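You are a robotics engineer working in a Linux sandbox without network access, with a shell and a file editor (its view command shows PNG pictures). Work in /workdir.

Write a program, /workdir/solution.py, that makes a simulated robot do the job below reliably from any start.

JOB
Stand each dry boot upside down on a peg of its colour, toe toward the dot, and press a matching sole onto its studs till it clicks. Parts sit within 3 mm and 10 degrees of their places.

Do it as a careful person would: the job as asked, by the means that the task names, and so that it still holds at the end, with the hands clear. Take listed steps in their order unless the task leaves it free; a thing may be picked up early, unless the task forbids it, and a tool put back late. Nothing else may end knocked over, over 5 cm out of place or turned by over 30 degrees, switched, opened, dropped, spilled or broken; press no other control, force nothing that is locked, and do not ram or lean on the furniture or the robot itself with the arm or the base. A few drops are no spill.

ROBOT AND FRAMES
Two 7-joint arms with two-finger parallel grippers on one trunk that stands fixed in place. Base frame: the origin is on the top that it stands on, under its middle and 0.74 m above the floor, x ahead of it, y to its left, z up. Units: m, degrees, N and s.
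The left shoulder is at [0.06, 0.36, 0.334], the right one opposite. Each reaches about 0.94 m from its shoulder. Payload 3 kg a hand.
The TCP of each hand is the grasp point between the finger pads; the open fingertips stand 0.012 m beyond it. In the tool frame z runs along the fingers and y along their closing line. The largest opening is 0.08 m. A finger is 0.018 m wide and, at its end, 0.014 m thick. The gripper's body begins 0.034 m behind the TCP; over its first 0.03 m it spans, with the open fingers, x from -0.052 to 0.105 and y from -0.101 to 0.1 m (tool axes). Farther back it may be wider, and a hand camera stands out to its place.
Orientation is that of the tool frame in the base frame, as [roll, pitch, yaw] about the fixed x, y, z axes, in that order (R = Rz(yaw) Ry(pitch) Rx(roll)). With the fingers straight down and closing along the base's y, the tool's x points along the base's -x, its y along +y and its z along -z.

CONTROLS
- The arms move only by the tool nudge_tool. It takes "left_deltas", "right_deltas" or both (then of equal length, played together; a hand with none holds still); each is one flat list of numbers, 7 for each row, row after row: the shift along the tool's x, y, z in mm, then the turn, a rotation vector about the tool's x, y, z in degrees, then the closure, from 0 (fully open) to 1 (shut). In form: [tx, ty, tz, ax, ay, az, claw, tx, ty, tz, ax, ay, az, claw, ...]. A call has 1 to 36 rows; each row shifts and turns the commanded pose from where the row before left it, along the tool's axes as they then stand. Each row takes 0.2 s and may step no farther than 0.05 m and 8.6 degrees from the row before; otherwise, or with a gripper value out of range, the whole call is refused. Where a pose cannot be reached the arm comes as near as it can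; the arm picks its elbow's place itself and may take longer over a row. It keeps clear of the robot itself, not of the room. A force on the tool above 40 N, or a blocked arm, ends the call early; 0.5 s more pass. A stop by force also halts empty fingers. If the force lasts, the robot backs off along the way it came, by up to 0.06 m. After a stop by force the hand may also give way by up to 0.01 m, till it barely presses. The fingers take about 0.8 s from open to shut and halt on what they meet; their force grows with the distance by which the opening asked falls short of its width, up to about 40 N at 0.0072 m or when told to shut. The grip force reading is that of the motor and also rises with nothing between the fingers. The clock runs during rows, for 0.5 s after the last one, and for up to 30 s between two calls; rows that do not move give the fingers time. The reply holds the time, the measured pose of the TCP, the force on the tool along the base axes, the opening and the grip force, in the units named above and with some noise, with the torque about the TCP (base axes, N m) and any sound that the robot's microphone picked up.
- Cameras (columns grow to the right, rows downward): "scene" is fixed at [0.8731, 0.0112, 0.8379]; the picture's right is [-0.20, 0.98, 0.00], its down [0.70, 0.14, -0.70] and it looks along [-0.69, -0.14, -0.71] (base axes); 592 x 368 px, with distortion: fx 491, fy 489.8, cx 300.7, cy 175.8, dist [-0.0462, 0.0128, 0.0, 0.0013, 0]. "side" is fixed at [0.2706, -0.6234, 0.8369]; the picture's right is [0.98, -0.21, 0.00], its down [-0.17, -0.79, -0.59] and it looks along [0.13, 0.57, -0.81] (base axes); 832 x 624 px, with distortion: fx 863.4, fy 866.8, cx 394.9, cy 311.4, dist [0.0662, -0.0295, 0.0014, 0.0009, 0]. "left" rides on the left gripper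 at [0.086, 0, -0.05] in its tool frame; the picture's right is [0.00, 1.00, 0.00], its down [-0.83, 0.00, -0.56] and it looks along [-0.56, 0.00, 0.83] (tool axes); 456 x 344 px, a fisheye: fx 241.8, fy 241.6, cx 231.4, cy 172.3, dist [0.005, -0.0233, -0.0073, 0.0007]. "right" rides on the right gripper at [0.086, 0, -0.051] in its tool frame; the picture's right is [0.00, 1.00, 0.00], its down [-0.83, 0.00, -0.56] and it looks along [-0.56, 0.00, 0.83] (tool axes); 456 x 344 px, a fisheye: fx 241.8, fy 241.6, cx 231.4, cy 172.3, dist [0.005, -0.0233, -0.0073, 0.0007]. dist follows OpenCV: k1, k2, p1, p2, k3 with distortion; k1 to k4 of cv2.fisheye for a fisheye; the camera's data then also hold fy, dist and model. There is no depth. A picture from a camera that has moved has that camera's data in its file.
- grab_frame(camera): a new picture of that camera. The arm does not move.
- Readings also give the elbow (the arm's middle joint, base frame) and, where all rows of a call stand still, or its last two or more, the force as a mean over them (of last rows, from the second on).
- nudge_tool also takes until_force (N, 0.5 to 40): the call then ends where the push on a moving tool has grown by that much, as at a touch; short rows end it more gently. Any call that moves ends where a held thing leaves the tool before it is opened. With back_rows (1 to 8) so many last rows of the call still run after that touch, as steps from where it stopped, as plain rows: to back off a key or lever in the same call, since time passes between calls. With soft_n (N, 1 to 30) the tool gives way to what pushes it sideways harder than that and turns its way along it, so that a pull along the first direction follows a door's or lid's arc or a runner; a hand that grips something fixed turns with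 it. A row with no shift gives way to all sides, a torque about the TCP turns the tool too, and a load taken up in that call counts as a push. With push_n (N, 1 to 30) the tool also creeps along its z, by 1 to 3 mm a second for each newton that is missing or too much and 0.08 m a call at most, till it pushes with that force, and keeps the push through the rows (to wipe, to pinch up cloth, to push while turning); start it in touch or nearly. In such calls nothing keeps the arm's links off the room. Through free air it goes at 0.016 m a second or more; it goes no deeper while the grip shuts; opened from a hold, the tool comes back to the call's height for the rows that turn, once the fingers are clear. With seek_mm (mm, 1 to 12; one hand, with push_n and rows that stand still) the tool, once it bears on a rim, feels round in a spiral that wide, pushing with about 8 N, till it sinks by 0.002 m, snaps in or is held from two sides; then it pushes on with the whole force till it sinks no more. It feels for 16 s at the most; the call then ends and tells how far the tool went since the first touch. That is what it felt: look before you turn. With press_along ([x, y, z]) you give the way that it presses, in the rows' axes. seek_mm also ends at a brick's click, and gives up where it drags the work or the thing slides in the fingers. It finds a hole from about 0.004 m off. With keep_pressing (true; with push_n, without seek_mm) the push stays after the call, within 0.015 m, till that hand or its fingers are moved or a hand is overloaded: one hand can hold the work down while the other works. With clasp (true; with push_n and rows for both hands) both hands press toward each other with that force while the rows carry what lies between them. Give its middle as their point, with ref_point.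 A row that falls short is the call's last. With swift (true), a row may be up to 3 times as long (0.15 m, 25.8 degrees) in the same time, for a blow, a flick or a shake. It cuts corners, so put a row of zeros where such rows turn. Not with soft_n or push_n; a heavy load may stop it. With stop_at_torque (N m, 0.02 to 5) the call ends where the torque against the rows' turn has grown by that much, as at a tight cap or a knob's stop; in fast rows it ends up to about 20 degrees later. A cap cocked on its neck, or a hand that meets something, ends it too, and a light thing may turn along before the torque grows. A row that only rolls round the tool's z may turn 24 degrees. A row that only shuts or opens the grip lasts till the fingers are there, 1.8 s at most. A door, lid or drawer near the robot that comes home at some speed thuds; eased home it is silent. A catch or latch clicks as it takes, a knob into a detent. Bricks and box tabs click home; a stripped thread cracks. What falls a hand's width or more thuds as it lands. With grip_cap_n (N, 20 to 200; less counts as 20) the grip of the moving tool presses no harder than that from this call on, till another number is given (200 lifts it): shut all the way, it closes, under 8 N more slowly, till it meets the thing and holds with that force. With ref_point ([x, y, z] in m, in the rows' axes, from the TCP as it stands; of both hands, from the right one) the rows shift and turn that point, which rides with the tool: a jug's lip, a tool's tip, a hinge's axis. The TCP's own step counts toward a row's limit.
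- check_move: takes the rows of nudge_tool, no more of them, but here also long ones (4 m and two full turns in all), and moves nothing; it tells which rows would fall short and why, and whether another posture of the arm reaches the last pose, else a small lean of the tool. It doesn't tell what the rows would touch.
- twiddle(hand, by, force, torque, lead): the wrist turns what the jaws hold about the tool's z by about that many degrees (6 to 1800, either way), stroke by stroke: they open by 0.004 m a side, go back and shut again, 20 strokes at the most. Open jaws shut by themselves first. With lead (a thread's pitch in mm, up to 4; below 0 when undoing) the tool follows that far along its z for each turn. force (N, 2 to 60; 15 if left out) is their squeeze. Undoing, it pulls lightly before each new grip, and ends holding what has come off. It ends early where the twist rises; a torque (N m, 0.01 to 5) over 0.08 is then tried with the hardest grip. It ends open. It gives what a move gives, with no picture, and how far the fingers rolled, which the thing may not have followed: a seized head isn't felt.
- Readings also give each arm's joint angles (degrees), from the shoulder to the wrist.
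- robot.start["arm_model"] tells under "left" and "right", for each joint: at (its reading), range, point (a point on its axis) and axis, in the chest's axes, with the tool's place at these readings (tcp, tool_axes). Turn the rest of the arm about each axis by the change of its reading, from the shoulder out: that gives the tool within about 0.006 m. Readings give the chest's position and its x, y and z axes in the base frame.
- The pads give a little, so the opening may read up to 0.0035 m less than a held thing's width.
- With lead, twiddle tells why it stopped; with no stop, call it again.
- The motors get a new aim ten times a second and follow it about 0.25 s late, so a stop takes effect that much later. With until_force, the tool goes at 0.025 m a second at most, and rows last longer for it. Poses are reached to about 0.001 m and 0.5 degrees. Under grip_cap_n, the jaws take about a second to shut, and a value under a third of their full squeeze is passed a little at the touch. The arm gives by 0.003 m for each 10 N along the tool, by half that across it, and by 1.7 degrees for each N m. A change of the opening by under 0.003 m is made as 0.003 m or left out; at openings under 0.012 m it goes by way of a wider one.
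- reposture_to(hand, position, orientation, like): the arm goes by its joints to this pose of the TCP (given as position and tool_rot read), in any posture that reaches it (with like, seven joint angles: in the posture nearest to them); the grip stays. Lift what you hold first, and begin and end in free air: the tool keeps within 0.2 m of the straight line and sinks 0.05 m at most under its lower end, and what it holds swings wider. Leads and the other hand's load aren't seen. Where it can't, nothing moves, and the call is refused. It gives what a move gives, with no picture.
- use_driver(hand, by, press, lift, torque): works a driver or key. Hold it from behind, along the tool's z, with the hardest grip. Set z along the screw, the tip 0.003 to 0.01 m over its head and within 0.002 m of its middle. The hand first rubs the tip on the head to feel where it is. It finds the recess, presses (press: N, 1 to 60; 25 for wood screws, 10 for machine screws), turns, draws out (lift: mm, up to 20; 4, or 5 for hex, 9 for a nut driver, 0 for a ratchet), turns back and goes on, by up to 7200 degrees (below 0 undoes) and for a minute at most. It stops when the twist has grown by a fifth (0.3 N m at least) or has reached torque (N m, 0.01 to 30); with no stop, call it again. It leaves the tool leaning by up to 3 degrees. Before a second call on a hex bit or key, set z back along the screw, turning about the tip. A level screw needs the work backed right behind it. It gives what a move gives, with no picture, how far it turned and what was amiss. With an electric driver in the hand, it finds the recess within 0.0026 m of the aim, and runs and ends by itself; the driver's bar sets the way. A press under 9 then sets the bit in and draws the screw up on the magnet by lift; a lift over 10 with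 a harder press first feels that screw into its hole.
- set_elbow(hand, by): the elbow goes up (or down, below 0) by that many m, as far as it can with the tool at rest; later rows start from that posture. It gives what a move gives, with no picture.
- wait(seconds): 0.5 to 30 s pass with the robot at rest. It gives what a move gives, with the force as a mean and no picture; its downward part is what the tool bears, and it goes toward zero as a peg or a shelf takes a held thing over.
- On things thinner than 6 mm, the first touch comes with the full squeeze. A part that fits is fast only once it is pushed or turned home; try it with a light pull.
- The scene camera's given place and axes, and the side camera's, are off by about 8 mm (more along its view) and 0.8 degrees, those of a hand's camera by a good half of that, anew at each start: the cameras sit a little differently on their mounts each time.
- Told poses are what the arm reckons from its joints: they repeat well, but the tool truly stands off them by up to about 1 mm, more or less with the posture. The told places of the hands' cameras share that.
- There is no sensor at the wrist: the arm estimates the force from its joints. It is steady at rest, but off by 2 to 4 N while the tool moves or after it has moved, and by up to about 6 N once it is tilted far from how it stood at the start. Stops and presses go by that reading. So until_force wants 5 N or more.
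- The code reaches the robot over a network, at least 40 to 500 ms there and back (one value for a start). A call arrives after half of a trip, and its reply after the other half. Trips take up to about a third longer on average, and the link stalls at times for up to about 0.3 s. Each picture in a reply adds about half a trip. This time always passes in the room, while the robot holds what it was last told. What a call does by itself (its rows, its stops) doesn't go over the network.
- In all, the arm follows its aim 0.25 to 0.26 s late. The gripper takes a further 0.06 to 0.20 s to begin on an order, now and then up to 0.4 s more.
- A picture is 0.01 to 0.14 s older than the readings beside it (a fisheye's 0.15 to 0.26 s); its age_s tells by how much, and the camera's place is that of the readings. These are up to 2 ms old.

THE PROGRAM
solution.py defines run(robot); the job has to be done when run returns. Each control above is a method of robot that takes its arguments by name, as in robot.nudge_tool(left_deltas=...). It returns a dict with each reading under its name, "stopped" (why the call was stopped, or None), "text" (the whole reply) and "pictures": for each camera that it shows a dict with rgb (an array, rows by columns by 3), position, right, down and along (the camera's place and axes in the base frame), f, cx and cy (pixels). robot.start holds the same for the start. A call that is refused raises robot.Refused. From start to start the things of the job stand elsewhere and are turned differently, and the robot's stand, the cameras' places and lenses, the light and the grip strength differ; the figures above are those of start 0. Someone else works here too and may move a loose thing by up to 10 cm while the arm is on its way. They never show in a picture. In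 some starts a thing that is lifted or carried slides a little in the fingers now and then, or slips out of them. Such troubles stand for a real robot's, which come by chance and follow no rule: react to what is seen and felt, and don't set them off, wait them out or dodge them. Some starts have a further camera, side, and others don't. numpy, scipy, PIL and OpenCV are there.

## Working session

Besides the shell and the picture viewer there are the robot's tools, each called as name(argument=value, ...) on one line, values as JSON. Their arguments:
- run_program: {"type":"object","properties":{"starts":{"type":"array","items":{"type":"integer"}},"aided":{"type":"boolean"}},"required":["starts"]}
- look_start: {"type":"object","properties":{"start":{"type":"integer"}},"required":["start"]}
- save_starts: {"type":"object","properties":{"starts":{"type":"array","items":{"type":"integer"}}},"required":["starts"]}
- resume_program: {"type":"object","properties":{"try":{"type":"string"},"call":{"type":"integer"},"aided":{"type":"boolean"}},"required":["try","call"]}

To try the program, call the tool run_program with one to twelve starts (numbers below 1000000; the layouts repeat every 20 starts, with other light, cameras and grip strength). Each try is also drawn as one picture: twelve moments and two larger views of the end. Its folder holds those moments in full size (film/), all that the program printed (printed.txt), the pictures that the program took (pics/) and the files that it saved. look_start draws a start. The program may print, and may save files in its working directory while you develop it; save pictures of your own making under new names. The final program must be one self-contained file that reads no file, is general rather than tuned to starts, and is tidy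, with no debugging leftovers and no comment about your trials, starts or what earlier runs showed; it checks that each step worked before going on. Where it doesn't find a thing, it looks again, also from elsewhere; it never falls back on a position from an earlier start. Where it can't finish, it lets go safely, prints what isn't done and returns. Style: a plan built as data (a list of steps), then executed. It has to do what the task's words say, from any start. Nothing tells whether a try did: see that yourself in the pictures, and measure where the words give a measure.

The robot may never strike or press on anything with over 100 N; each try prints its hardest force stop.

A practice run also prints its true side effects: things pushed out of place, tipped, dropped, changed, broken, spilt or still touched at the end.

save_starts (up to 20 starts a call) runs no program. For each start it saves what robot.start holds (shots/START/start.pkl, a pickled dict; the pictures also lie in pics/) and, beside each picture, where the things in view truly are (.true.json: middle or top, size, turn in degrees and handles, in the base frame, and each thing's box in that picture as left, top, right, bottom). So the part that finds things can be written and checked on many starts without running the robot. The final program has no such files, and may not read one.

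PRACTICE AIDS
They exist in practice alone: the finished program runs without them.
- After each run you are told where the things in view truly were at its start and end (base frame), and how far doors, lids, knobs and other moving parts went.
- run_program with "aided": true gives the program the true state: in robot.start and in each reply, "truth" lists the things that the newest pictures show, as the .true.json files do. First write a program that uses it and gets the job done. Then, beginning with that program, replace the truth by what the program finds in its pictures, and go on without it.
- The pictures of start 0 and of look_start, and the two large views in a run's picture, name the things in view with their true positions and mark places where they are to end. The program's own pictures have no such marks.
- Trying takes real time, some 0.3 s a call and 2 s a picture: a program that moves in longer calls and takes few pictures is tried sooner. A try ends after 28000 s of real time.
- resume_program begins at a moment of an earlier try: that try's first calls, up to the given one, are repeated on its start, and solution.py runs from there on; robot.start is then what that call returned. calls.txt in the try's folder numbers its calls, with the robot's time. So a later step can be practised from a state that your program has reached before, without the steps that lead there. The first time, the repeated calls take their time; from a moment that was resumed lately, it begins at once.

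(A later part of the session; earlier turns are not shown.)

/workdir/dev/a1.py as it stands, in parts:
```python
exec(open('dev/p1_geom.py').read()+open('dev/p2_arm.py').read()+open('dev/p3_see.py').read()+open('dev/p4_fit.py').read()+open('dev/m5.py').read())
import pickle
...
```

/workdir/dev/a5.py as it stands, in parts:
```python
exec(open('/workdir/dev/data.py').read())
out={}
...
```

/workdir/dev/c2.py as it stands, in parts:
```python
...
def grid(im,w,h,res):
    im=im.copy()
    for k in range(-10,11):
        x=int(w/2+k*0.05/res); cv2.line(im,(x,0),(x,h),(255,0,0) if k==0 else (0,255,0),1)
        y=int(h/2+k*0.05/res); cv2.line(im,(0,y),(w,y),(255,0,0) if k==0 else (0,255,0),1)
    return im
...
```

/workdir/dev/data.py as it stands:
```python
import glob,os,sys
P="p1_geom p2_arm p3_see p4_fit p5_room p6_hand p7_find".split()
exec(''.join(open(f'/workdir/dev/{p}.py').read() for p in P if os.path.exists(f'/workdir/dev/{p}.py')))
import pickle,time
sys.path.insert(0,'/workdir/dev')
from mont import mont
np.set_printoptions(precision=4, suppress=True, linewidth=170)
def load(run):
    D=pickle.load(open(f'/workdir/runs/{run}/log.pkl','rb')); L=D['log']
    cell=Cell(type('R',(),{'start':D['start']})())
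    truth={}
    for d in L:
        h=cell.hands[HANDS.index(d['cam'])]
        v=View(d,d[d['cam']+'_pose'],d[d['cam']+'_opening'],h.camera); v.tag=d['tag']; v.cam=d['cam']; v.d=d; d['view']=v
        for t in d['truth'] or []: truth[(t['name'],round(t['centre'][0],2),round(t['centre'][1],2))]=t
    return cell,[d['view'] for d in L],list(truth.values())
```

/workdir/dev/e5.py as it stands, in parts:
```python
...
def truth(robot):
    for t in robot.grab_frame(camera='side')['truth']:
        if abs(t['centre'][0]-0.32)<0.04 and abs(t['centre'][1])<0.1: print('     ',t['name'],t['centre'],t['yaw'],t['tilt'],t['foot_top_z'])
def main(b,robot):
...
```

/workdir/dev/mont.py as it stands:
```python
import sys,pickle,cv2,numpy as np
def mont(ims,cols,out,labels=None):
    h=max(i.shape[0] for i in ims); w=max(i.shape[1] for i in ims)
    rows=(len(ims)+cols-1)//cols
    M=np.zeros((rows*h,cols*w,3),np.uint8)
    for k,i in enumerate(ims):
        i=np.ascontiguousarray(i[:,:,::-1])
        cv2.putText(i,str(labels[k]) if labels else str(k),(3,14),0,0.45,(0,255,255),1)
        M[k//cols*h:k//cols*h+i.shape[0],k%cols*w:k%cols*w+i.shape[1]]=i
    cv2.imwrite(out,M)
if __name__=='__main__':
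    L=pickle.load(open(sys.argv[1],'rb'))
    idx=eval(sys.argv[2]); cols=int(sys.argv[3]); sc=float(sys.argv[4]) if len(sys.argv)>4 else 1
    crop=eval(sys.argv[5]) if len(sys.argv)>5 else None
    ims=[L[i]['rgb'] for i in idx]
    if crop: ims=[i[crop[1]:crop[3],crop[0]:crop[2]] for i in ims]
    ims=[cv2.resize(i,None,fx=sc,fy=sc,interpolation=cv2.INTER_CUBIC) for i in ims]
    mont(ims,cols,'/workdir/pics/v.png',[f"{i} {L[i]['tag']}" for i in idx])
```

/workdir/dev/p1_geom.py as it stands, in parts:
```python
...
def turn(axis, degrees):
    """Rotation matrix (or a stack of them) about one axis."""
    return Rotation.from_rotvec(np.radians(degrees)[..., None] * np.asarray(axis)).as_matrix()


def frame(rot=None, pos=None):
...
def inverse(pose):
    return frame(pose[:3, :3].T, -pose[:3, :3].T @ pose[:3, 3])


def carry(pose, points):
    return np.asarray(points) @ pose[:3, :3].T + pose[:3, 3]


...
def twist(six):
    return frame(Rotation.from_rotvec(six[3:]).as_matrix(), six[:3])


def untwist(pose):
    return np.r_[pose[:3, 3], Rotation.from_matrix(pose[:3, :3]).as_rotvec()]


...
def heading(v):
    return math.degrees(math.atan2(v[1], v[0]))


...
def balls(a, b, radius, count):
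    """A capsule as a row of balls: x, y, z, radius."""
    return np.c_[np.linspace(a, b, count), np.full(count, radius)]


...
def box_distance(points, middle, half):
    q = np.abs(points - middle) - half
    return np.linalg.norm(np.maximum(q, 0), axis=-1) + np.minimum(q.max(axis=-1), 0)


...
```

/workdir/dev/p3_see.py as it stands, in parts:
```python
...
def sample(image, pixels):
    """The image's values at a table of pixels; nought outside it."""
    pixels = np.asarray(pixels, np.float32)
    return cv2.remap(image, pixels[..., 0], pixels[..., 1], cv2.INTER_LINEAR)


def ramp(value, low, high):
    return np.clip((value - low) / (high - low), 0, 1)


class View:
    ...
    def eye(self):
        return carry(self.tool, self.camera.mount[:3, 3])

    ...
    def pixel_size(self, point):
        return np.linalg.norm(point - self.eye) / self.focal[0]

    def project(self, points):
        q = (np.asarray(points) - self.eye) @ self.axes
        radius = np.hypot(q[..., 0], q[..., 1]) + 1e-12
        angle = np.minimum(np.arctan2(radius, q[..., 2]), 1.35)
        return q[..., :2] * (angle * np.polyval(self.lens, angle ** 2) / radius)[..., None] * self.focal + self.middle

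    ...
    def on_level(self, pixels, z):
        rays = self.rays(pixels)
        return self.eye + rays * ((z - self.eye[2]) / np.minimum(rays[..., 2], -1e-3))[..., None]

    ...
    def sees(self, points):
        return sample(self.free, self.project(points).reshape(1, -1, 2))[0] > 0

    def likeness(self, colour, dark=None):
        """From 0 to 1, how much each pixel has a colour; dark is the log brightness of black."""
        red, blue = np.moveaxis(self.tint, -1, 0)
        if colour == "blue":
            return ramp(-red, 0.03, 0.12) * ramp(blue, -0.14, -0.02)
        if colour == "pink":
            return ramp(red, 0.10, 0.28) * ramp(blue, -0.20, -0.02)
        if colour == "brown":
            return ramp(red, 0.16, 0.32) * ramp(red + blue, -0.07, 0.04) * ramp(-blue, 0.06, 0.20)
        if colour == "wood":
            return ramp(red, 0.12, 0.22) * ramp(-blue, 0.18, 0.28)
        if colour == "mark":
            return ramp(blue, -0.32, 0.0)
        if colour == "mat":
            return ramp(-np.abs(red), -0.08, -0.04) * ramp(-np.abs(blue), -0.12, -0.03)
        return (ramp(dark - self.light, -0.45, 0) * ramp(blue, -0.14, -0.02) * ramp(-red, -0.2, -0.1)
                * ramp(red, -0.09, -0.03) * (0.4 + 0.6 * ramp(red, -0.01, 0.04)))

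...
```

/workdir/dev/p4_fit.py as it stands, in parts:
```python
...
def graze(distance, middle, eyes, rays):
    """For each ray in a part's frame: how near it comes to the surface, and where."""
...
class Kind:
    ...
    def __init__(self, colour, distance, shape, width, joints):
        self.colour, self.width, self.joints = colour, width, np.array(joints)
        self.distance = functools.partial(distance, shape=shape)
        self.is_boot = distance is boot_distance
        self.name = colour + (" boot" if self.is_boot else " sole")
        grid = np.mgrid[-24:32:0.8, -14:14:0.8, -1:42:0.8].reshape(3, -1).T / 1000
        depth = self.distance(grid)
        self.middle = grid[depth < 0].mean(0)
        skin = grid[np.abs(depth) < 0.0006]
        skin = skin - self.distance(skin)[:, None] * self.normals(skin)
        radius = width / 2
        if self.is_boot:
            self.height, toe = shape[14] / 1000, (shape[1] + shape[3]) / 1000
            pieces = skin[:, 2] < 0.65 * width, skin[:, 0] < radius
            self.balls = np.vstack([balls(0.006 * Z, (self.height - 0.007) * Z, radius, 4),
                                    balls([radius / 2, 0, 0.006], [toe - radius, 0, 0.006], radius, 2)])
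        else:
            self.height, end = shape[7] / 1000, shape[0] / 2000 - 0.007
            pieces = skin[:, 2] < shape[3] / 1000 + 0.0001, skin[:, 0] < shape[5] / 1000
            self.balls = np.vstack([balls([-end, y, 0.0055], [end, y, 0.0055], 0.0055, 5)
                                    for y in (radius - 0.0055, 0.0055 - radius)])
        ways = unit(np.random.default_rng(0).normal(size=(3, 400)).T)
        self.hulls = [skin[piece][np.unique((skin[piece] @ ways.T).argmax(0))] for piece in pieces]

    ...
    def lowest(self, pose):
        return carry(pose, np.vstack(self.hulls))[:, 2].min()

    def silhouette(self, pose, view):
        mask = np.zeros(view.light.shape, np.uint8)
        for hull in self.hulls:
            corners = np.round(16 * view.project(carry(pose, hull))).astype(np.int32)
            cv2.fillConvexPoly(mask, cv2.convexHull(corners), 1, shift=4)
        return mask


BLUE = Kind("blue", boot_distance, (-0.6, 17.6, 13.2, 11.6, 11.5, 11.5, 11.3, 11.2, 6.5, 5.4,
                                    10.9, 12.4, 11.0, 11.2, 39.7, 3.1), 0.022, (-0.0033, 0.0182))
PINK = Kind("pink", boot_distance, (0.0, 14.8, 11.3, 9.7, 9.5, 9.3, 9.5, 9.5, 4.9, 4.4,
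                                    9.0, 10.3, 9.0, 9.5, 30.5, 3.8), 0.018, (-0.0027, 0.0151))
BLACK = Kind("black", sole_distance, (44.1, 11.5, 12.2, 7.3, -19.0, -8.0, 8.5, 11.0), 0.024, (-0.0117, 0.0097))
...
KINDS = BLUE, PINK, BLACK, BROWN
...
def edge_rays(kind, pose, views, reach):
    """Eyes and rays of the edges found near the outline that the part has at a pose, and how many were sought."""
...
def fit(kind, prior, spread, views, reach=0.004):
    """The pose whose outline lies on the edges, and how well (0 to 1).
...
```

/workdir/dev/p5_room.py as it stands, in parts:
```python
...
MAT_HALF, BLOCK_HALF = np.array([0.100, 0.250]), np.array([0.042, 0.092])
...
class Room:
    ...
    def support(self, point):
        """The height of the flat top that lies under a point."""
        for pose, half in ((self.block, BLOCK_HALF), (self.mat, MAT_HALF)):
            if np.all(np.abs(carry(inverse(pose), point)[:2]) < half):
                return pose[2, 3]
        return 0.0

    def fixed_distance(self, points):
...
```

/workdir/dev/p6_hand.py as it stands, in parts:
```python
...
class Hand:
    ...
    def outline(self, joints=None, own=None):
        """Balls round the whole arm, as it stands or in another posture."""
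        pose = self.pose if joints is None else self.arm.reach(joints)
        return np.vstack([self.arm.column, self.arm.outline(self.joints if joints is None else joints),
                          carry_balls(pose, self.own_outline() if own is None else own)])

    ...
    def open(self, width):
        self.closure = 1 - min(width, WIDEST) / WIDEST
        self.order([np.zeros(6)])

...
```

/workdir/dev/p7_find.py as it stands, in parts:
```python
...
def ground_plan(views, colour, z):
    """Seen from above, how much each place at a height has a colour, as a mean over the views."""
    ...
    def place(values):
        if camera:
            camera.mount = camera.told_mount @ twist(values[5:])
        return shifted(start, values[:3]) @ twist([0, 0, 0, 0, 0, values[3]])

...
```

```bash
cd /workdir; cat >> dev/data.py <<'E'
def loadcal(n):
    cell,V,T=load(f'010_start{n}'); c=pickle.load(open('/workdir/dev/cal10.pkl','rb'))[n]
    for h,(m,w) in zip(cell.hands,c['cams']): h.camera.mount=m; h.camera.white=w
    cell.room.mat,cell.room.block,cell.room.colours=c['mat'],c['block'],c['col']
    return cell,V,T
KIND={k.colour:k for k in KINDS}
def draw(v,kind,pose,size=110,sc=2,edges=True):
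    c=v.project(carry(pose,kind.middle))
    im=cv2.getRectSubPix(v.rgb,(size,size),tuple(map(float,c)))
    im=cv2.resize((255*(im/255)**0.8).astype(np.uint8),None,fx=sc,fy=sc,interpolation=cv2.INTER_CUBIC)
    f=lambda p:(p-c)*sc+size*sc/2-0.5
    for h in kind.hulls:
        cv2.polylines(im,[cv2.convexHull(np.round(16*f(v.project(carry(pose,h)))).astype(np.int32))],True,(255,255,0),1,cv2.LINE_AA,4)
    if edges:
        e,r,_=edge_rays(kind,pose,[v],0.002)
        for p in f(v.project(e+r*0.1)).round().astype(int):
            if 0<=p[0]<size*sc and 0<=p[1]<size*sc: im[p[1],p[0]]=(255,0,0)
    return im
E
cat > dev/f3.py <<'E'
exec(open('/workdir/dev/data.py').read())
items={'black':[],'brown':[]}
for n in (7,0,1,10,13,16):
    cell,V,T=loadcal(n)
    for t in T:
        if 'sole' in t['name'] and t['tilt']==0:
            k=KIND[t['name'].split()[1]]; c=np.array(t['centre']); P=frame(turn(Z,t['yaw']-90),[c[0],c[1],t['foot_top_z'][0]])
            vs=[v for v in V if v.tag=='part '+t['name'] and np.linalg.norm(v.project(c)-v.middle)<40]
            if len(vs)<2: continue
            Q,q=fit(k,P,(3,3,0.7,0.1,0.1,5),vs)
            Q2,q2=fit(k,P@frame(turn(Z,180)),(3,3,0.7,0.1,0.1,5),vs)
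            x=untwist(inverse(P)@Q); print(n,k.name,len(vs),(x[:3]*1000).round(1),np.degrees(x[5]).round(1),round(q,2),round(q2,2))
            items[k.colour].append((Q,)+edge_rays(k,Q,vs,0.002)[:2])
for col,s0 in (('black',(44.1, 11.5, 12.2, 7.3, -19.0, -8.0, 8.5, 11.0)),('brown',(36.6, 9.5, 10.0, 7.3, -15.8, -6.6, 7.0, 11.0))):
    I=items[col]; k=KIND[col]
    def res(x):
        out=[]
        for i,(Q,e,r) in enumerate(I):
            p=x[8+4*i:12+4*i]; P=Q@twist(np.r_[p[:3]/1000,0,0,p[3]/57.3])
            out.append(graze(functools.partial(sole_distance,shape=x[:8]),k.middle,carry(inverse(P),e),r@P[:3,:3])[0]*1000)
            out.append([p[2]*0.5])
        return np.concatenate(out+[[(x[5]-s0[5])*0.3]])
    x0=np.r_[s0,np.zeros(4*len(I))]
    r=least_squares(lambda d:res(x0+d-10),np.full(len(x0),10.0),loss='cauchy',f_scale=0.25,diff_step=0.003,max_nfev=15)
    print(col,(x0+r.x-10)[:8].round(2),np.median(np.abs(res(x0))),np.median(np.abs(r.fun)))
E
time python3 dev/f3.py
```

```text
7 black sole 2 [-0.2  0.   0.7] 0.4 0.82 0.58
7 black sole 2 [ 0.2 -0.3  0.9] 0.5 0.81 0.58
7 brown sole 2 [-0.7 -0.1 -0.6] -0.2 0.84 0.71
0 black sole 2 [-0.1  0.3  0.2] 0.2 0.92 0.67
0 black sole 2 [-0.2  0.1  0.1] 0.5 0.91 0.61
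0 brown sole 2 [ 0.1 -0.4  0.6] 0.2 0.89 0.73
1 black sole 2 [-0.5  0.   0.1] 0.7 0.59 0.52
1 brown sole 2 [-0.4  0.  -0.1] -0.6 0.87 0.73
10 black sole 2 [-0.  -0.1  1.1] -0.1 0.8 0.62
10 brown sole 2 [-0.2  0.5  0.6] -0.2 0.88 0.72
10 brown sole 2 [-0.   0.5  0.2] -0.5 0.93 0.73
13 black sole 2 [ 0.3 -0.3  0.6] 0.7 0.75 0.61
13 brown sole 2 [-0.5 -0.3  0.7] -0.1 0.86 0.69
13 brown sole 2 [-0.6 -0.4  0.5] 0.3 0.88 0.71
16 black sole 2 [ 0.4 -0.3  0.1] 0.2 0.91 0.59
16 brown sole 2 [ 0.1 -0.2  0. ] -0.4 0.86 0.73
black [ 43.96  11.5   12.17   7.04 -19.05  -2.87   9.14  10.21] 0.11578445668968818 0.09306344095167571
brown [ 36.6    9.53  10.08   7.2  -15.63  -6.6    7.3   10.45] 0.0983042888482295 0.08342008704016368
real	0m10.633s
user	0m11.899s
sys	0m1.299s
```

```bash
cd /workdir; sed -i 's/(44.1, 11.5, 12.2, 7.3, -19.0, -8.0, 8.5, 11.0)/(44.0, 11.5, 12.15, 7.1, -19.0, -8.0, 9.0, 10.4)/; s/(36.6, 9.5, 10.0, 7.3, -15.8, -6.6, 7.0, 11.0)/(36.6, 9.55, 10.1, 7.1, -15.7, -6.7, 7.4, 10.4)/' dev/p4_fit.py
cat > dev/a6.py <<'E'
exec(open('/workdir/dev/data.py').read())
ims=[];lab=[]
for n in (7,1,10,13):
    cell,V,T=loadcal(n)
    for t in T:
        if 'black' in t['name'] and t['tilt']==0 and t['centre'][2]>0.01:
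            k=BLACK; c=np.array(t['centre']); P=frame(turn(Z,t['yaw']-90),[c[0],c[1],t['foot_top_z'][0]])
            vs=[v for v in V if v.tag=='part '+t['name'] and np.linalg.norm(v.project(c)-v.middle)<40]
            Q,q=fit(k,P,(3,3,0.7,0.1,0.1,5),vs)
            for v in vs:
                ims.append(draw(v,k,Q,sc=3)); lab.append(f'{n} {q:.2f}')
                m=k.silhouette(Q,v)>0; L=v.likeness('black',np.percentile(v.light[m],60))
                L=cv2.getRectSubPix(L.astype(np.float32),(110,110),tuple(map(float,v.project(c)))); ims.append(cv2.resize(np.dstack([L*255]*3).astype(np.uint8),None,fx=3,fy=3)); lab.append('')
mont(ims,4,'pics/v.png',lab)
E
python3 dev/a6.py
```

```text
(no output)
```

View /workdir/pics/v.png

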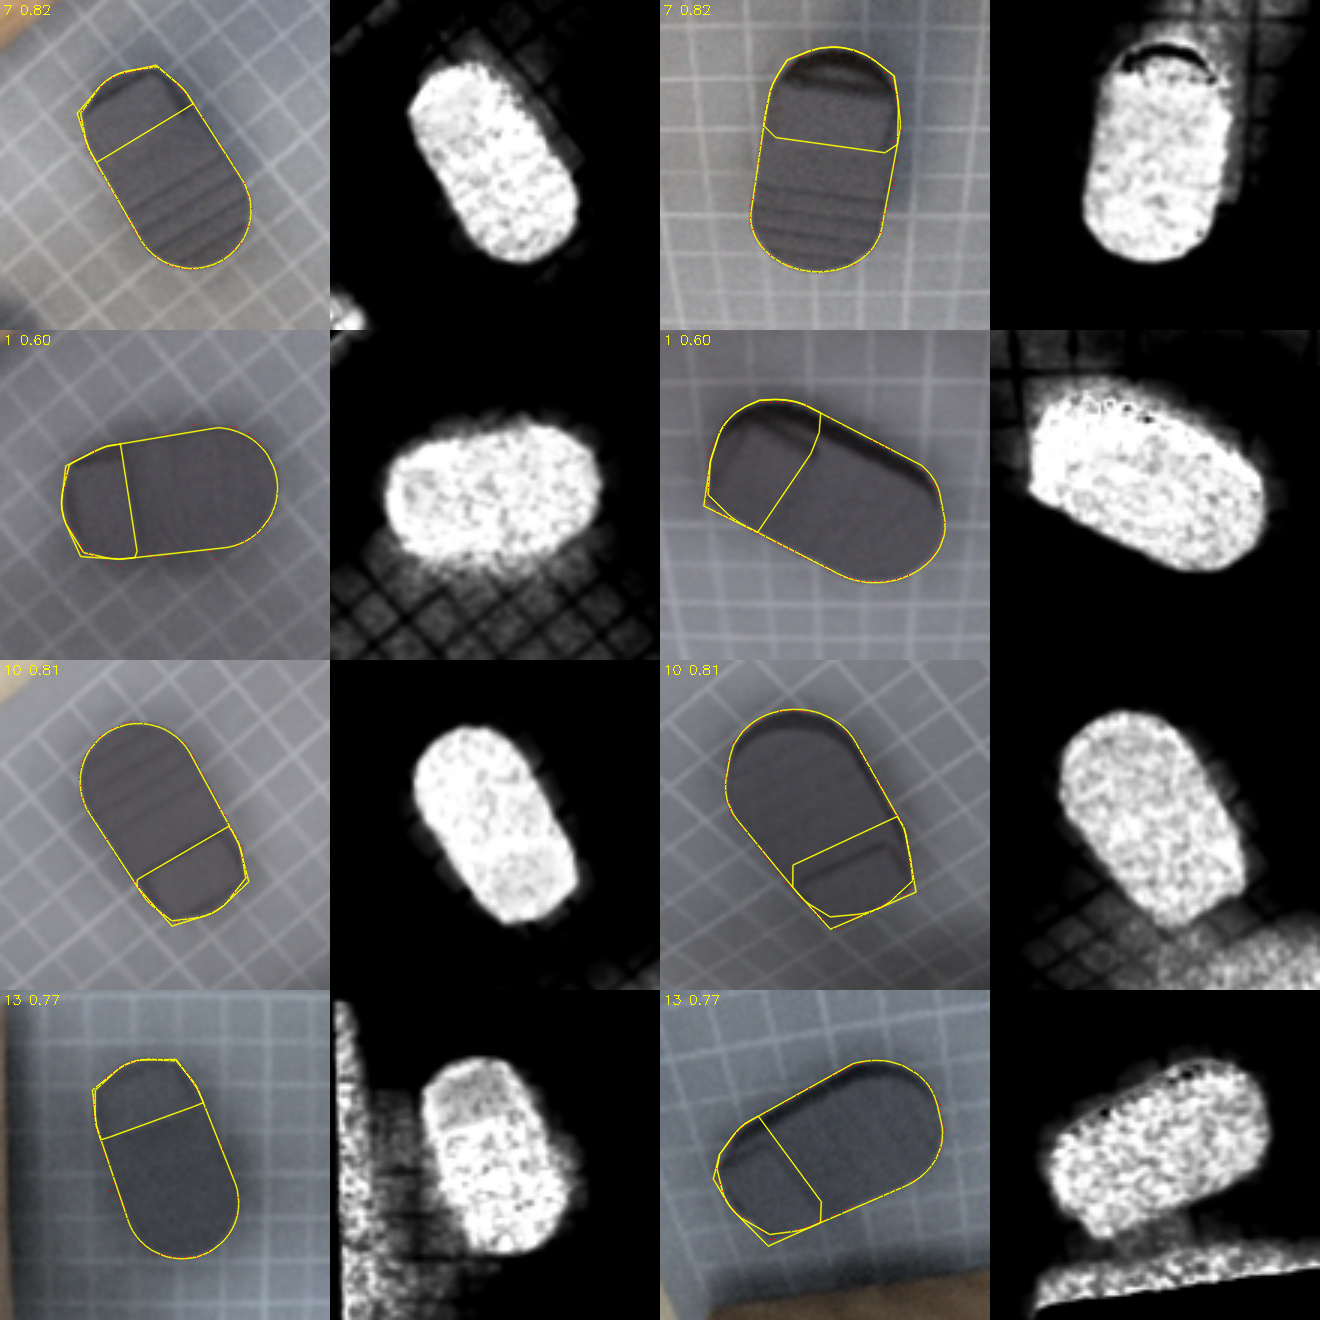

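```bash
cd /workdir; python3 - <<'E'
s=open('dev/p4_fit.py').read()
s=s.replace('''        self.middle = grid[depth < 0].mean(0)
''','''        self.middle = grid[depth < 0].mean(0)
        self.filling = np.random.default_rng(0).permutation(grid[(depth < -0.0005) & (depth > -0.002)])[:70]
''')
s=s.replace('''                                    balls([radius / 2, 0, 0.006], [toe - radius, 0, 0.006], radius, 2)])
''','''                                    balls([radius / 2, 0, 0.006], [toe - radius, 0, 0.006], radius, 2)])
            self.rests = turn(X, 90), turn(X, -90), turn(X, 180), turn(Y, -90)
''')
s=s.replace('''                                    for y in (radius - 0.0055, 0.0055 - radius)])
''','''                                    for y in (radius - 0.0055, 0.0055 - radius)])
            self.rests = np.eye(3), turn(X, 180) @ turn(Y, -6), turn(X, 90), turn(X, -90)
''')
open('dev/p4_fit.py','w').write(s)
s=open('dev/p3_see.py').read()
s=s.replace('''        return (ramp(dark - self.light''','''        if dark is None:
            size = int(0.05 / self.pixel_size(self.on_level(self.middle, 0))) + 9
            dark = cv2.morphologyEx(cv2.erode(self.light, np.ones((3, 3))), cv2.MORPH_CLOSE, np.ones((size, size))) - 0.45
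        return (ramp(dark - self.light''')
open('dev/p3_see.py','w').write(s)
E
cat > dev/p8_parts.py <<'E'
# ---------------------------------------------------------------- finding the loose parts

SURE = 0.5


def nearest_views(views, room, point, count=3):
    """The views, nearest first, in which a place is neither behind the fingers nor behind the block."""
    def open_to(view):
        line = carry(inverse(room.block), np.linspace(point, view.eye, 60)[2:])
        hidden = box_distance(line, -0.02 * Z, np.r_[BLOCK_HALF, 0.02]).min() < 0
        return not hidden and view.sees(point + 0.008 * np.vstack([np.eye(3), -np.eye(3)])).all()

    return sorted(filter(open_to, views), key=lambda view: np.linalg.norm(view.eye - point))[:count]


def sightings(kind, views, room):
    """Places with a spot of about the part's colour and size, the plainest first."""
    plan = ground_plan(views, kind.colour, 0.016 if kind.is_boot else 0.009)
    spots = cv2.GaussianBlur(plan, (0, 0), 3.5) - cv2.GaussianBlur(plan, (0, 0), 11)
    peaks = np.argwhere((spots == cv2.dilate(spots, np.ones((17, 17)))) & (spots > 0.1))
    places = [np.r_[peak * PLAN_GRAIN + PLAN_CORNER, 0] for peak in sorted(peaks, key=lambda peak: -spots[tuple(peak)])]
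    places = [place + (room.support(place) + 0.008) * Z for place in places]
    return [place for place in places if room.fixed_distance(place) > 0 and np.hypot(place[0] - 0.06, abs(place[1]) - 0.36) > 0.08]


def spread_at_rest(pose, across, height, tilt, yaw):
    """A prior's spread in the part's axes, from that in the room's."""
    upward = pose[2, :3] ** 2
    return np.r_[across + (height - across) * upward, tilt + (yaw - tilt) * upward]


def identify(kind, place, views, room):
    """The pose of a part that rests near a place, from trying every way it can lie, and how well it fits."""
    likenesses = [view.likeness(kind.colour).astype(np.float32) for view in views]
    shifts = np.mgrid[-3:4, -3:4, 0:1].reshape(3, -1).T * 0.003
    yaws, found = np.arange(0, 360, 15), []
    for rest in kind.rests:
        height = room.support(place) - kind.lowest(frame(rest, -rest @ kind.middle))
        rots = turn(Z, yaws) @ rest
        points = ((kind.filling - kind.middle) @ rots.transpose(0, 2, 1))[:, None] + (shifts + [*place[:2], height])[:, None]
        score = sum(sample(likeness, view.project(points.reshape(-1, len(kind.filling), 3))).mean(1)
                    for view, likeness in zip(views, likenesses)).reshape(len(yaws), -1)
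        best = score.max(1).argmax()
        far = np.abs((yaws - yaws[best] + 180) % 360 - 180) > 80
        for index in (best, (score.max(1) * far).argmax()):
            start = frame(rots[index], shifts[score[index].argmax()] + [*place[:2], height] - rots[index] @ kind.middle)
            found.append(fit(kind, start, spread_at_rest(start, 6, 3, 8, 15), views, 0.005))
    pose, quality = max(found, key=lambda option: option[1])
    return max([(pose, quality)] + [fit(kind, start, spread_at_rest(start, 3, 3, 8, 8), views) for start in likes(kind, pose)],
               key=lambda option: option[1])


def likes(kind, pose):
    """A pose, and those in which a sole has nearly the same outline."""
    if kind.is_boot:
        return [pose]
    middle = frame(pos=0.0036 * Z)
    return [pose] + [pose @ middle @ frame(turn(axis, 180)) @ inverse(middle) for axis in (X, Y, Z)]


E
sed -i 's/p7_find"/p7_find p8_parts"/' dev/data.py
cat > dev/a7.py <<'E'
exec(open('/workdir/dev/data.py').read())
def describe(k,P,t):
    up=np.abs(P[2,:3]).argmax()
    if k.is_boot: yaw=heading(P[:3,0])+90
    else: yaw=heading(P[:3,0])+90
    c=carry(P,[0.0085,0,0.0175] if k is BLUE else [0.007,0,0.013] if k is PINK else [0,0,0.0053])
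    return f"err {((c-t['centre'])*1000).round(0)} up {'xyz'[up]}{P[2,up]:+.2f} tilt {math.degrees(math.acos(P[2,2])):.0f}/{t['tilt']} yaw {(yaw-t['yaw']+180)%360-180:.0f}"
for n in (7,0,1,10,13,16):
    cell,V,T=loadcal(n); S=[v for v in V if v.tag=='survey']; room=cell.room
    for k in KINDS:
        t0=time.time(); TT=[t for t in T if k.name in t['name']]
        for p in sightings(k,S,room)[:6]:
            vs=nearest_views(S,room,p); t=min(TT,key=lambda t:np.linalg.norm(t['centre']-p)); d=np.linalg.norm(t['centre']-p)
            P,q=identify(k,p,vs,room) if vs else (np.eye(4),0)
            if d>0.03: print(n,k.name,'   FALSE',p,len(vs),round(q,2)); continue
            s=f"{n} {k.name} {len(vs)} q {q:.2f} {describe(k,P,t)}"
            vs=[v for v in V if v.tag=='part '+t['name'] and np.linalg.norm(v.project(t['centre'])-v.middle)<40]
            if vs:
                P,q=identify(k,p,vs,room); s+=f"  || {len(vs)} q {q:.2f} {describe(k,P,t)}"
            print(s)
    print('time',time.time()-t0)
E
time python3 dev/a7.py
```

```text
7 blue boot 3 q 0.67 err [ 2. -1.  1.] up y-1.00 tilt 89/90 yaw 174  || 2 q 0.71 err [ 1. -2. -1.] up y-1.00 tilt 90/90 yaw 175
7 blue boot 3 q 0.54 err [ 1. -0.  1.] up y+1.00 tilt 89/93 yaw 145  || 1 q 0.72 err [0. 1. 2.] up y+0.99 tilt 88/93 yaw 143
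7 pink boot 3 q 0.73 err [ 1. -1.  1.] up y-1.00 tilt 88/90 yaw -2  || 2 q 0.82 err [ 1. -0.  0.] up y-1.00 tilt 89/90 yaw -2
7 pink boot 3 q 0.60 err [-0. -0.  0.] up y+1.00 tilt 86/93 yaw 145  || 2 q 0.79 err [-1.  0.  1.] up y+1.00 tilt 87/93 yaw 144
7 pink boot    FALSE [ 0.204  -0.034   0.0425] 3 0.18
7 pink boot    FALSE [ 0.202  -0.08    0.0425] 3 0.2
7 pink boot    FALSE [ 0.236  -0.036   0.0425] 3 0.16
7 black sole 3 q 0.89 err [ 0. -0. -1.] up z+1.00 tilt 1/0 yaw -0  || 2 q 0.84 err [0. 0. 1.] up z+1.00 tilt 2/0 yaw 0
7 black sole 3 q 0.80 err [ 0.  0. -0.] up z+1.00 tilt 1/0 yaw 1  || 2 q 0.82 err [-0.  0.  0.] up z+1.00 tilt 1/0 yaw 0
7 black sole    FALSE [ 0.316 -0.222  0.017] 3 0.35
7 black sole    FALSE [ 0.274 -0.106  0.017] 3 0.44
7 black sole    FALSE [0.23  0.12  0.017] 3 0.25
7 black sole    FALSE [ 0.19  -0.336  0.017] 3 0.33
7 brown sole 3 q 0.80 err [ 1.  0. -0.] up z+1.00 tilt 1/0 yaw 0  || 2 q 0.88 err [ 1. -0. -2.] up z+1.00 tilt 1/0 yaw -0
7 brown sole 3 q 0.72 err [ 1. -1. -2.] up z+1.00 tilt 2/0 yaw -0
7 brown sole    FALSE [ 0.194  -0.046   0.0425] 3 0.13
7 brown sole    FALSE [ 0.196  -0.084   0.0425] 3 0.14
time 3.5551750659942627
0 blue boot 3 q 0.61 err [ 1. -0.  2.] up y-0.99 tilt 84/90 yaw 173  || 2 q 0.73 err [ 1. -1. -0.] up y-1.00 tilt 90/90 yaw 175
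0 blue boot 3 q 0.62 err [2. 1. 4.] up y+0.99 tilt 89/93 yaw 142  || 1 q 0.77 err [0. 1. 1.] up y+1.00 tilt 89/93 yaw 143
0 pink boot 3 q 0.67 err [-1.  1.  1.] up y+0.99 tilt 86/93 yaw 145  || 2 q 0.82 err [-1.  0.  1.] up y+1.00 tilt 87/93 yaw 144
0 pink boot 3 q 0.65 err [ 0. -0.  1.] up y-1.00 tilt 92/90 yaw -0  || 2 q 0.75 err [1. 0. 1.] up y-1.00 tilt 91/90 yaw -1
0 pink boot    FALSE [0.202  0.016  0.0425] 3 0.14
0 pink boot    FALSE [ 0.202  -0.03    0.0425] 3 0.16
0 pink boot    FALSE [0.236  0.018  0.0425] 3 0.15
0 pink boot    FALSE [ 0.236  -0.03    0.0425] 3 0.15
0 black sole 3 q 0.59 err [-2. -0. -1.] up z+1.00 tilt 1/0 yaw -1  || 2 q 0.93 err [-0. -0. -0.] up z+1.00 tilt 0/0 yaw 0
0 black sole 3 q 0.78 err [-1.  1. -0.] up z+1.00 tilt 1/0 yaw 0  || 2 q 0.91 err [-0. -0. -0.] up z+1.00 tilt 2/0 yaw 0
0 black sole    FALSE [ 0.274 -0.112  0.017] 3 0.43
0 black sole    FALSE [ 0.274 -0.068  0.017] 3 0.42
0 black sole    FALSE [ 0.186 -0.286  0.017] 3 0.32
0 black sole    FALSE [0.232 0.17  0.017] 3 0.2
0 brown sole 3 q 0.74 err [-0.  1.  1.] up z+1.00 tilt 5/0 yaw 0  || 2 q 0.92 err [-0.  0. -0.] up z+1.00 tilt 1/0 yaw 0
0 brown sole 3 q 0.61 err [3. 0. 1.] up z+1.00 tilt 4/0 yaw -180  || 1 q 0.92 err [ 0. -0. -0.] up z+1.00 tilt 2/0 yaw -0
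0 brown sole    FALSE [0.194  0.014  0.0425] 3 0.11
0 brown sole    FALSE [ 0.194  -0.03    0.0425] 3 0.15
time 3.292572498321533
1 blue boot 3 q 0.64 err [ 1. -1.  1.] up y-1.00 tilt 88/90 yaw 175  || 2 q 0.71 err [ 0. -0. -0.] up y-1.00 tilt 88/90 yaw 175
1 blue boot 3 q 0.83 err [1. 1. 1.] up y+1.00 tilt 85/93 yaw 143  || 2 q 0.72 err [0. 1. 1.] up y+1.00 tilt 88/93 yaw 143
1 pink boot 3 q 0.70 err [-1.  0.  1.] up y+1.00 tilt 87/93 yaw 144  || 2 q 0.72 err [-1. -0.  1.] up y+1.00 tilt 87/93 yaw 144
1 pink boot 3 q 0.75 err [ 1. -0.  0.] up y-1.00 tilt 90/90 yaw -2  || 2 q 0.81 err [ 0.  0. -0.] up y-1.00 tilt 90/90 yaw -2
1 pink boot    FALSE [0.31   0.018  0.0418] 3 0.18
1 pink boot    FALSE [ 0.31   -0.028   0.0418] 3 0.2
1 pink boot    FALSE [0.342  0.018  0.0418] 3 0.13
1 pink boot    FALSE [ 0.342  -0.03    0.0418] 3 0.17
1 black sole 3 q 0.82 err [-0.  0. -1.] up z+0.95 tilt 19/21 yaw -6  || 2 q 0.83 err [ 0.  0. -1.] up z+0.94 tilt 20/21 yaw -4
1 black sole 3 q 0.82 err [-1. -0. -2.] up z+1.00 tilt 2/0 yaw -0  || 2 q 0.66 err [-0. -0. -0.] up z+1.00 tilt 4/0 yaw -0
1 black sole    FALSE [0.334 0.168 0.017] 3 0.18
1 black sole    FALSE [ 0.374 -0.118  0.017] 3 0.39
1 black sole    FALSE [ 0.374 -0.006  0.017] 3 0.53
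1 black sole    FALSE [ 0.286 -0.274  0.017] 3 0.26
1 brown sole 3 q 0.92 err [-1.  0. -1.] up z+1.00 tilt 2/0 yaw -0  || 2 q 0.92 err [-0.  0. -0.] up z+1.00 tilt 3/0 yaw -0
1 brown sole 3 q 0.93 err [-0.  1. -0.] up z+1.00 tilt 2/0 yaw -0
1 brown sole    FALSE [0.306  0.018  0.0418] 3 0.26
1 brown sole    FALSE [ 0.306  -0.028   0.0418] 3 0.23
time 3.628980875015259
10 blue boot 3 q 0.67 err [ 1. -0.  2.] up y-0.99 tilt 90/90 yaw 175  || 2 q 0.83 err [ 1. -1.  0.] up y-1.00 tilt 90/90 yaw 175
10 blue boot 3 q 0.55 err [ 1.  1. -0.] up y+1.00 tilt 89/93 yaw 143  || 2 q 0.82 err [1. 1. 1.] up y+1.00 tilt 88/93 yaw 143
10 blue boot 3 q 0.55 err [1. 0. 1.] up y+1.00 tilt 89/93 yaw 144  || 2 q 0.82 err [1. 1. 1.] up y+1.00 tilt 88/93 yaw 143
10 pink boot 3 q 0.72 err [-1. -0.  0.] up y+1.00 tilt 89/93 yaw 145  || 2 q 0.77 err [-1.  0.  1.] up y+1.00 tilt 87/93 yaw 144
10 pink boot 3 q 0.59 err [ 1. -0.  1.] up y-1.00 tilt 88/90 yaw -3
10 pink boot    FALSE [0.15   0.076  0.0426] 3 0.17
10 pink boot    FALSE [0.15   0.12   0.0426] 3 0.18
10 black sole 3 q 0.94 err [-0. -0. -1.] up z+1.00 tilt 1/0 yaw -1  || 1 q 0.93 err [ 0.  0. -1.] up z+1.00 tilt 2/0 yaw 0
10 black sole 3 q 0.79 err [ 0. -0. -1.] up z+1.00 tilt 2/0 yaw -0  || 2 q 0.85 err [ 0. -0.  1.] up z+1.00 tilt 1/0 yaw -0
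10 black sole    FALSE [0.142 0.286 0.017] 3 0.33
10 black sole    FALSE [0.222 0.038 0.017] 3 0.38
10 black sole    FALSE [ 0.142 -0.19   0.017] 3 0.31
10 black sole    FALSE [ 0.292 -0.092  0.017] 3 0.25
10 brown sole 3 q 0.73 err [0. 0. 1.] up z+1.00 tilt 0/0 yaw -1  || 2 q 0.95 err [ 0.  0. -0.] up z+1.00 tilt 1/0 yaw -1
10 brown sole    FALSE [ 0.054 -0.536  0.008] 3 0.58
10 brown sole 3 q 0.58 err [0. 0. 0.] up z+1.00 tilt 3/0 yaw -4  || 2 q 0.90 err [1. 0. 0.] up z+1.00 tilt 1/0 yaw -1
10 brown sole    FALSE [0.138  0.088  0.0426] 3 0.11
10 brown sole    FALSE [0.142  0.13   0.0426] 3 0.28
time 4.765629291534424
13 blue boot 3 q 0.66 err [ 1. -1.  1.] up y-1.00 tilt 90/90 yaw 176  || 2 q 0.75 err [ 1. -1. -0.] up y-1.00 tilt 90/90 yaw 175
13 blue boot 3 q 0.70 err [1. 0. 2.] up y+1.00 tilt 89/93 yaw 144  || 2 q 0.75 err [1. 1. 1.] up y+1.00 tilt 87/93 yaw 143
13 pink boot 3 q 0.73 err [-1. -0.  1.] up y+1.00 tilt 87/93 yaw 145  || 2 q 0.75 err [-1. -0.  1.] up y+1.00 tilt 91/93 yaw 144
13 pink boot 3 q 0.75 err [ 0. -1.  0.] up y-1.00 tilt 89/90 yaw -2  || 1 q 0.84 err [ 1. -0.  2.] up y-1.00 tilt 90/90 yaw -1
13 pink boot    FALSE [ 0.344 -0.55   0.008] 2 0.33
13 pink boot    FALSE [ 0.282 -0.55   0.008] 2 0.29
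13 pink boot    FALSE [0.2    0.166  0.0428] 3 0.15
13 pink boot    FALSE [0.202  0.124  0.0428] 3 0.18
13 black sole 3 q 0.89 err [1. 0. 1.] up z+1.00 tilt 1/0 yaw 0  || 1 q 0.94 err [ 0.  1. -0.] up z+1.00 tilt 5/0 yaw -0
13 black sole 3 q 0.78 err [-0.  0. -1.] up z+1.00 tilt 1/0 yaw -0  || 2 q 0.78 err [ 0. -0. -0.] up z+1.00 tilt 5/0 yaw 1
13 black sole    FALSE [0.234 0.32  0.017] 3 0.25
13 black sole    FALSE [0.19  0.33  0.017] 3 0.3
13 black sole    FALSE [0.274 0.124 0.017] 3 0.35
13 black sole    FALSE [0.272 0.036 0.017] 3 0.36
13 brown sole    FALSE [ 0.106 -0.486  0.008] 3 0.59
13 brown sole 3 q 0.75 err [0. 0. 0.] up z+1.00 tilt 1/0 yaw -0  || 2 q 0.89 err [0. 0. 1.] up z+1.00 tilt 1/0 yaw 0
13 brown sole 3 q 0.81 err [-0. -0.  0.] up z+1.00 tilt 4/0 yaw 1  || 2 q 0.91 err [ 0. -1.  0.] up z+1.00 tilt 2/0 yaw 0
13 brown sole    FALSE [0.194  0.146  0.0428] 3 0.14
time 4.322434902191162
16 blue boot 3 q 0.54 err [ 1. -0.  2.] up y-1.00 tilt 89/90 yaw 175  || 2 q 0.74 err [ 0. -0. -0.] up y-1.00 tilt 90/90 yaw 175
16 blue boot 3 q 0.62 err [0. 1. 2.] up y+0.99 tilt 88/93 yaw 144  || 2 q 0.77 err [1. 1. 1.] up y+1.00 tilt 88/93 yaw 143
16 pink boot 3 q 0.78 err [-1.  0.  1.] up y+1.00 tilt 86/93 yaw 145  || 2 q 0.81 err [-1.  0.  0.] up y+1.00 tilt 87/93 yaw 144
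16 pink boot 3 q 0.60 err [-1.  1. -1.] up y-0.99 tilt 85/90 yaw -5  || 2 q 0.81 err [-0.  1.  1.] up y-1.00 tilt 88/90 yaw -3
16 pink boot    FALSE [0.202  0.12   0.0423] 3 0.15
16 pink boot    FALSE [0.202  0.074  0.0423] 3 0.18
16 black sole 3 q 0.84 err [-0. -0.  0.] up z+1.00 tilt 2/0 yaw -0  || 2 q 0.92 err [ 1. -0. -1.] up z+1.00 tilt 2/0 yaw -0
16 black sole 3 q 0.77 err [-1.  1. -1.] up z+1.00 tilt 4/0 yaw -1
16 black sole    FALSE [0.234 0.27  0.017] 3 0.24
16 black sole    FALSE [ 0.272 -0.008  0.017] 3 0.5
16 black sole    FALSE [0.274 0.066 0.017] 3 0.42
16 black sole    FALSE [0.272 0.098 0.017] 3 0.34
16 brown sole 3 q 0.70 err [-0. -1. -0.] up z+0.97 tilt 14/19 yaw -3  || 2 q 0.87 err [-1.  0.  0.] up z+0.96 tilt 17/19 yaw -4
16 brown sole    FALSE [ 0.108 -0.534  0.008] 2 0.65
16 brown sole 3 q 0.57 err [-2.  0. -1.] up z+0.99 tilt 9/0 yaw 2  || 2 q 0.89 err [ 0. -0. -0.] up z+1.00 tilt 1/0 yaw -1
16 brown sole    FALSE [0.194  0.088  0.0423] 3 0.19
16 brown sole    FALSE [0.194  0.128  0.0423] 3 0.13
time 4.821798324584961
real	1m45.478s
user	1m44.061s
sys	0m4.641s
```

```bash
cd /workdir; python3 - <<'E'
s=open('dev/p8_parts.py').read()
s=s.replace('''    return max([(pose, quality)] + [fit(kind, start, spread_at_rest(start, 3, 3, 8, 8), views) for start in likes(kind, pose)],
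               key=lambda option: option[1])
''','''    pose, quality = max([(pose, quality)] + [fit(kind, start, spread_at_rest(start, 3, 3, 8, 8), views) for start in likes(kind, pose)],
                        key=lambda option: option[1])
    return pose, quality * ramp(standing_out(kind, pose, views), 0.1, 0.5)
''')
s=s.replace('''def identify(''','''def standing_out(kind, pose, views):
    """How much more the part's outline holds of its colour than a band round it does."""
    values = []
    for view in views:
        mask, likeness = kind.silhouette(pose, view), view.likeness(kind.colour)
        away = cv2.distanceTransform(1 - mask, cv2.DIST_L2, 3)
        band = (away > 1.5) & (away < 2 + 0.005 / view.pixel_size(pose[:3, 3])) & (view.free > 0)
        if band.any() and (mask * view.free).any():
            values.append(likeness[mask * view.free > 0].mean() - likeness[band].mean())
    return np.mean(values) if values else 0.0


def identify(''')
open('dev/p8_parts.py','w').write(s)
s=open('dev/a7.py').read()
s=s.replace("print(n,k.name,'   FALSE',p,len(vs),round(q,2)); continue","print(n,k.name,'   FALSE',p,len(vs),round(q,2),round(standing_out(k,P,vs),2)) if q>0.2 else 0; continue")
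s=s.replace('q {q:.2f} {describe(k,P,t)}','q {q:.2f} so {standing_out(k,P,vs):.2f}').replace("for k in KINDS:","for k in KINDS[2:]:")
open('dev/a7.py','w').write(s)
E
python3 dev/a7.py
```

```text
7 black sole 3 q 0.81 so 0.46  || 2 q 0.84 so 0.74
7 black sole 3 q 0.80 so 0.71  || 2 q 0.82 so 0.60
7 brown sole 3 q 0.80 so 0.76  || 2 q 0.88 so 0.91
7 brown sole 3 q 0.59 so 0.43
time 2.2467265129089355
0 black sole 3 q 0.59 so 0.52  || 2 q 0.93 so 0.78
0 black sole 3 q 0.78 so 0.72  || 2 q 0.91 so 0.84
0 brown sole 3 q 0.74 so 0.69  || 2 q 0.92 so 0.86
0 brown sole 3 q 0.60 so 0.49  || 1 q 0.92 so 0.89
time 2.547499895095825
1 black sole 3 q 0.82 so 0.60  || 2 q 0.83 so 0.73
1 black sole 3 q 0.82 so 0.71  || 2 q 0.66 so 0.62
1 brown sole 3 q 0.92 so 0.65  || 2 q 0.92 so 0.85
1 brown sole 3 q 0.93 so 0.58
time 2.5858168601989746
10 black sole 3 q 0.94 so 0.54  || 1 q 0.93 so 0.85
10 black sole 3 q 0.79 so 0.74  || 2 q 0.85 so 0.64
10 brown sole 3 q 0.73 so 0.72  || 2 q 0.95 so 0.88
10 brown sole    FALSE [ 0.054 -0.536  0.008] 3 0.58 0.55
10 brown sole 3 q 0.37 so 0.36  || 2 q 0.90 so 0.84
time 3.4291796684265137
13 black sole 3 q 0.84 so 0.48  || 1 q 0.94 so 0.86
13 black sole 3 q 0.78 so 0.59  || 2 q 0.78 so 0.56
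13 brown sole    FALSE [ 0.106 -0.486  0.008] 3 0.59 0.69
13 brown sole 3 q 0.75 so 0.77  || 2 q 0.89 so 0.90
13 brown sole 3 q 0.81 so 0.73  || 2 q 0.91 so 0.86
time 2.8086740970611572
16 black sole 3 q 0.84 so 0.73  || 2 q 0.92 so 0.81
16 black sole 3 q 0.59 so 0.41
16 brown sole 3 q 0.70 so 0.77  || 2 q 0.87 so 0.87
16 brown sole    FALSE [ 0.108 -0.534  0.008] 2 0.65 0.56
16 brown sole 3 q 0.55 so 0.48  || 2 q 0.89 so 0.84
time 3.3590657711029053
```

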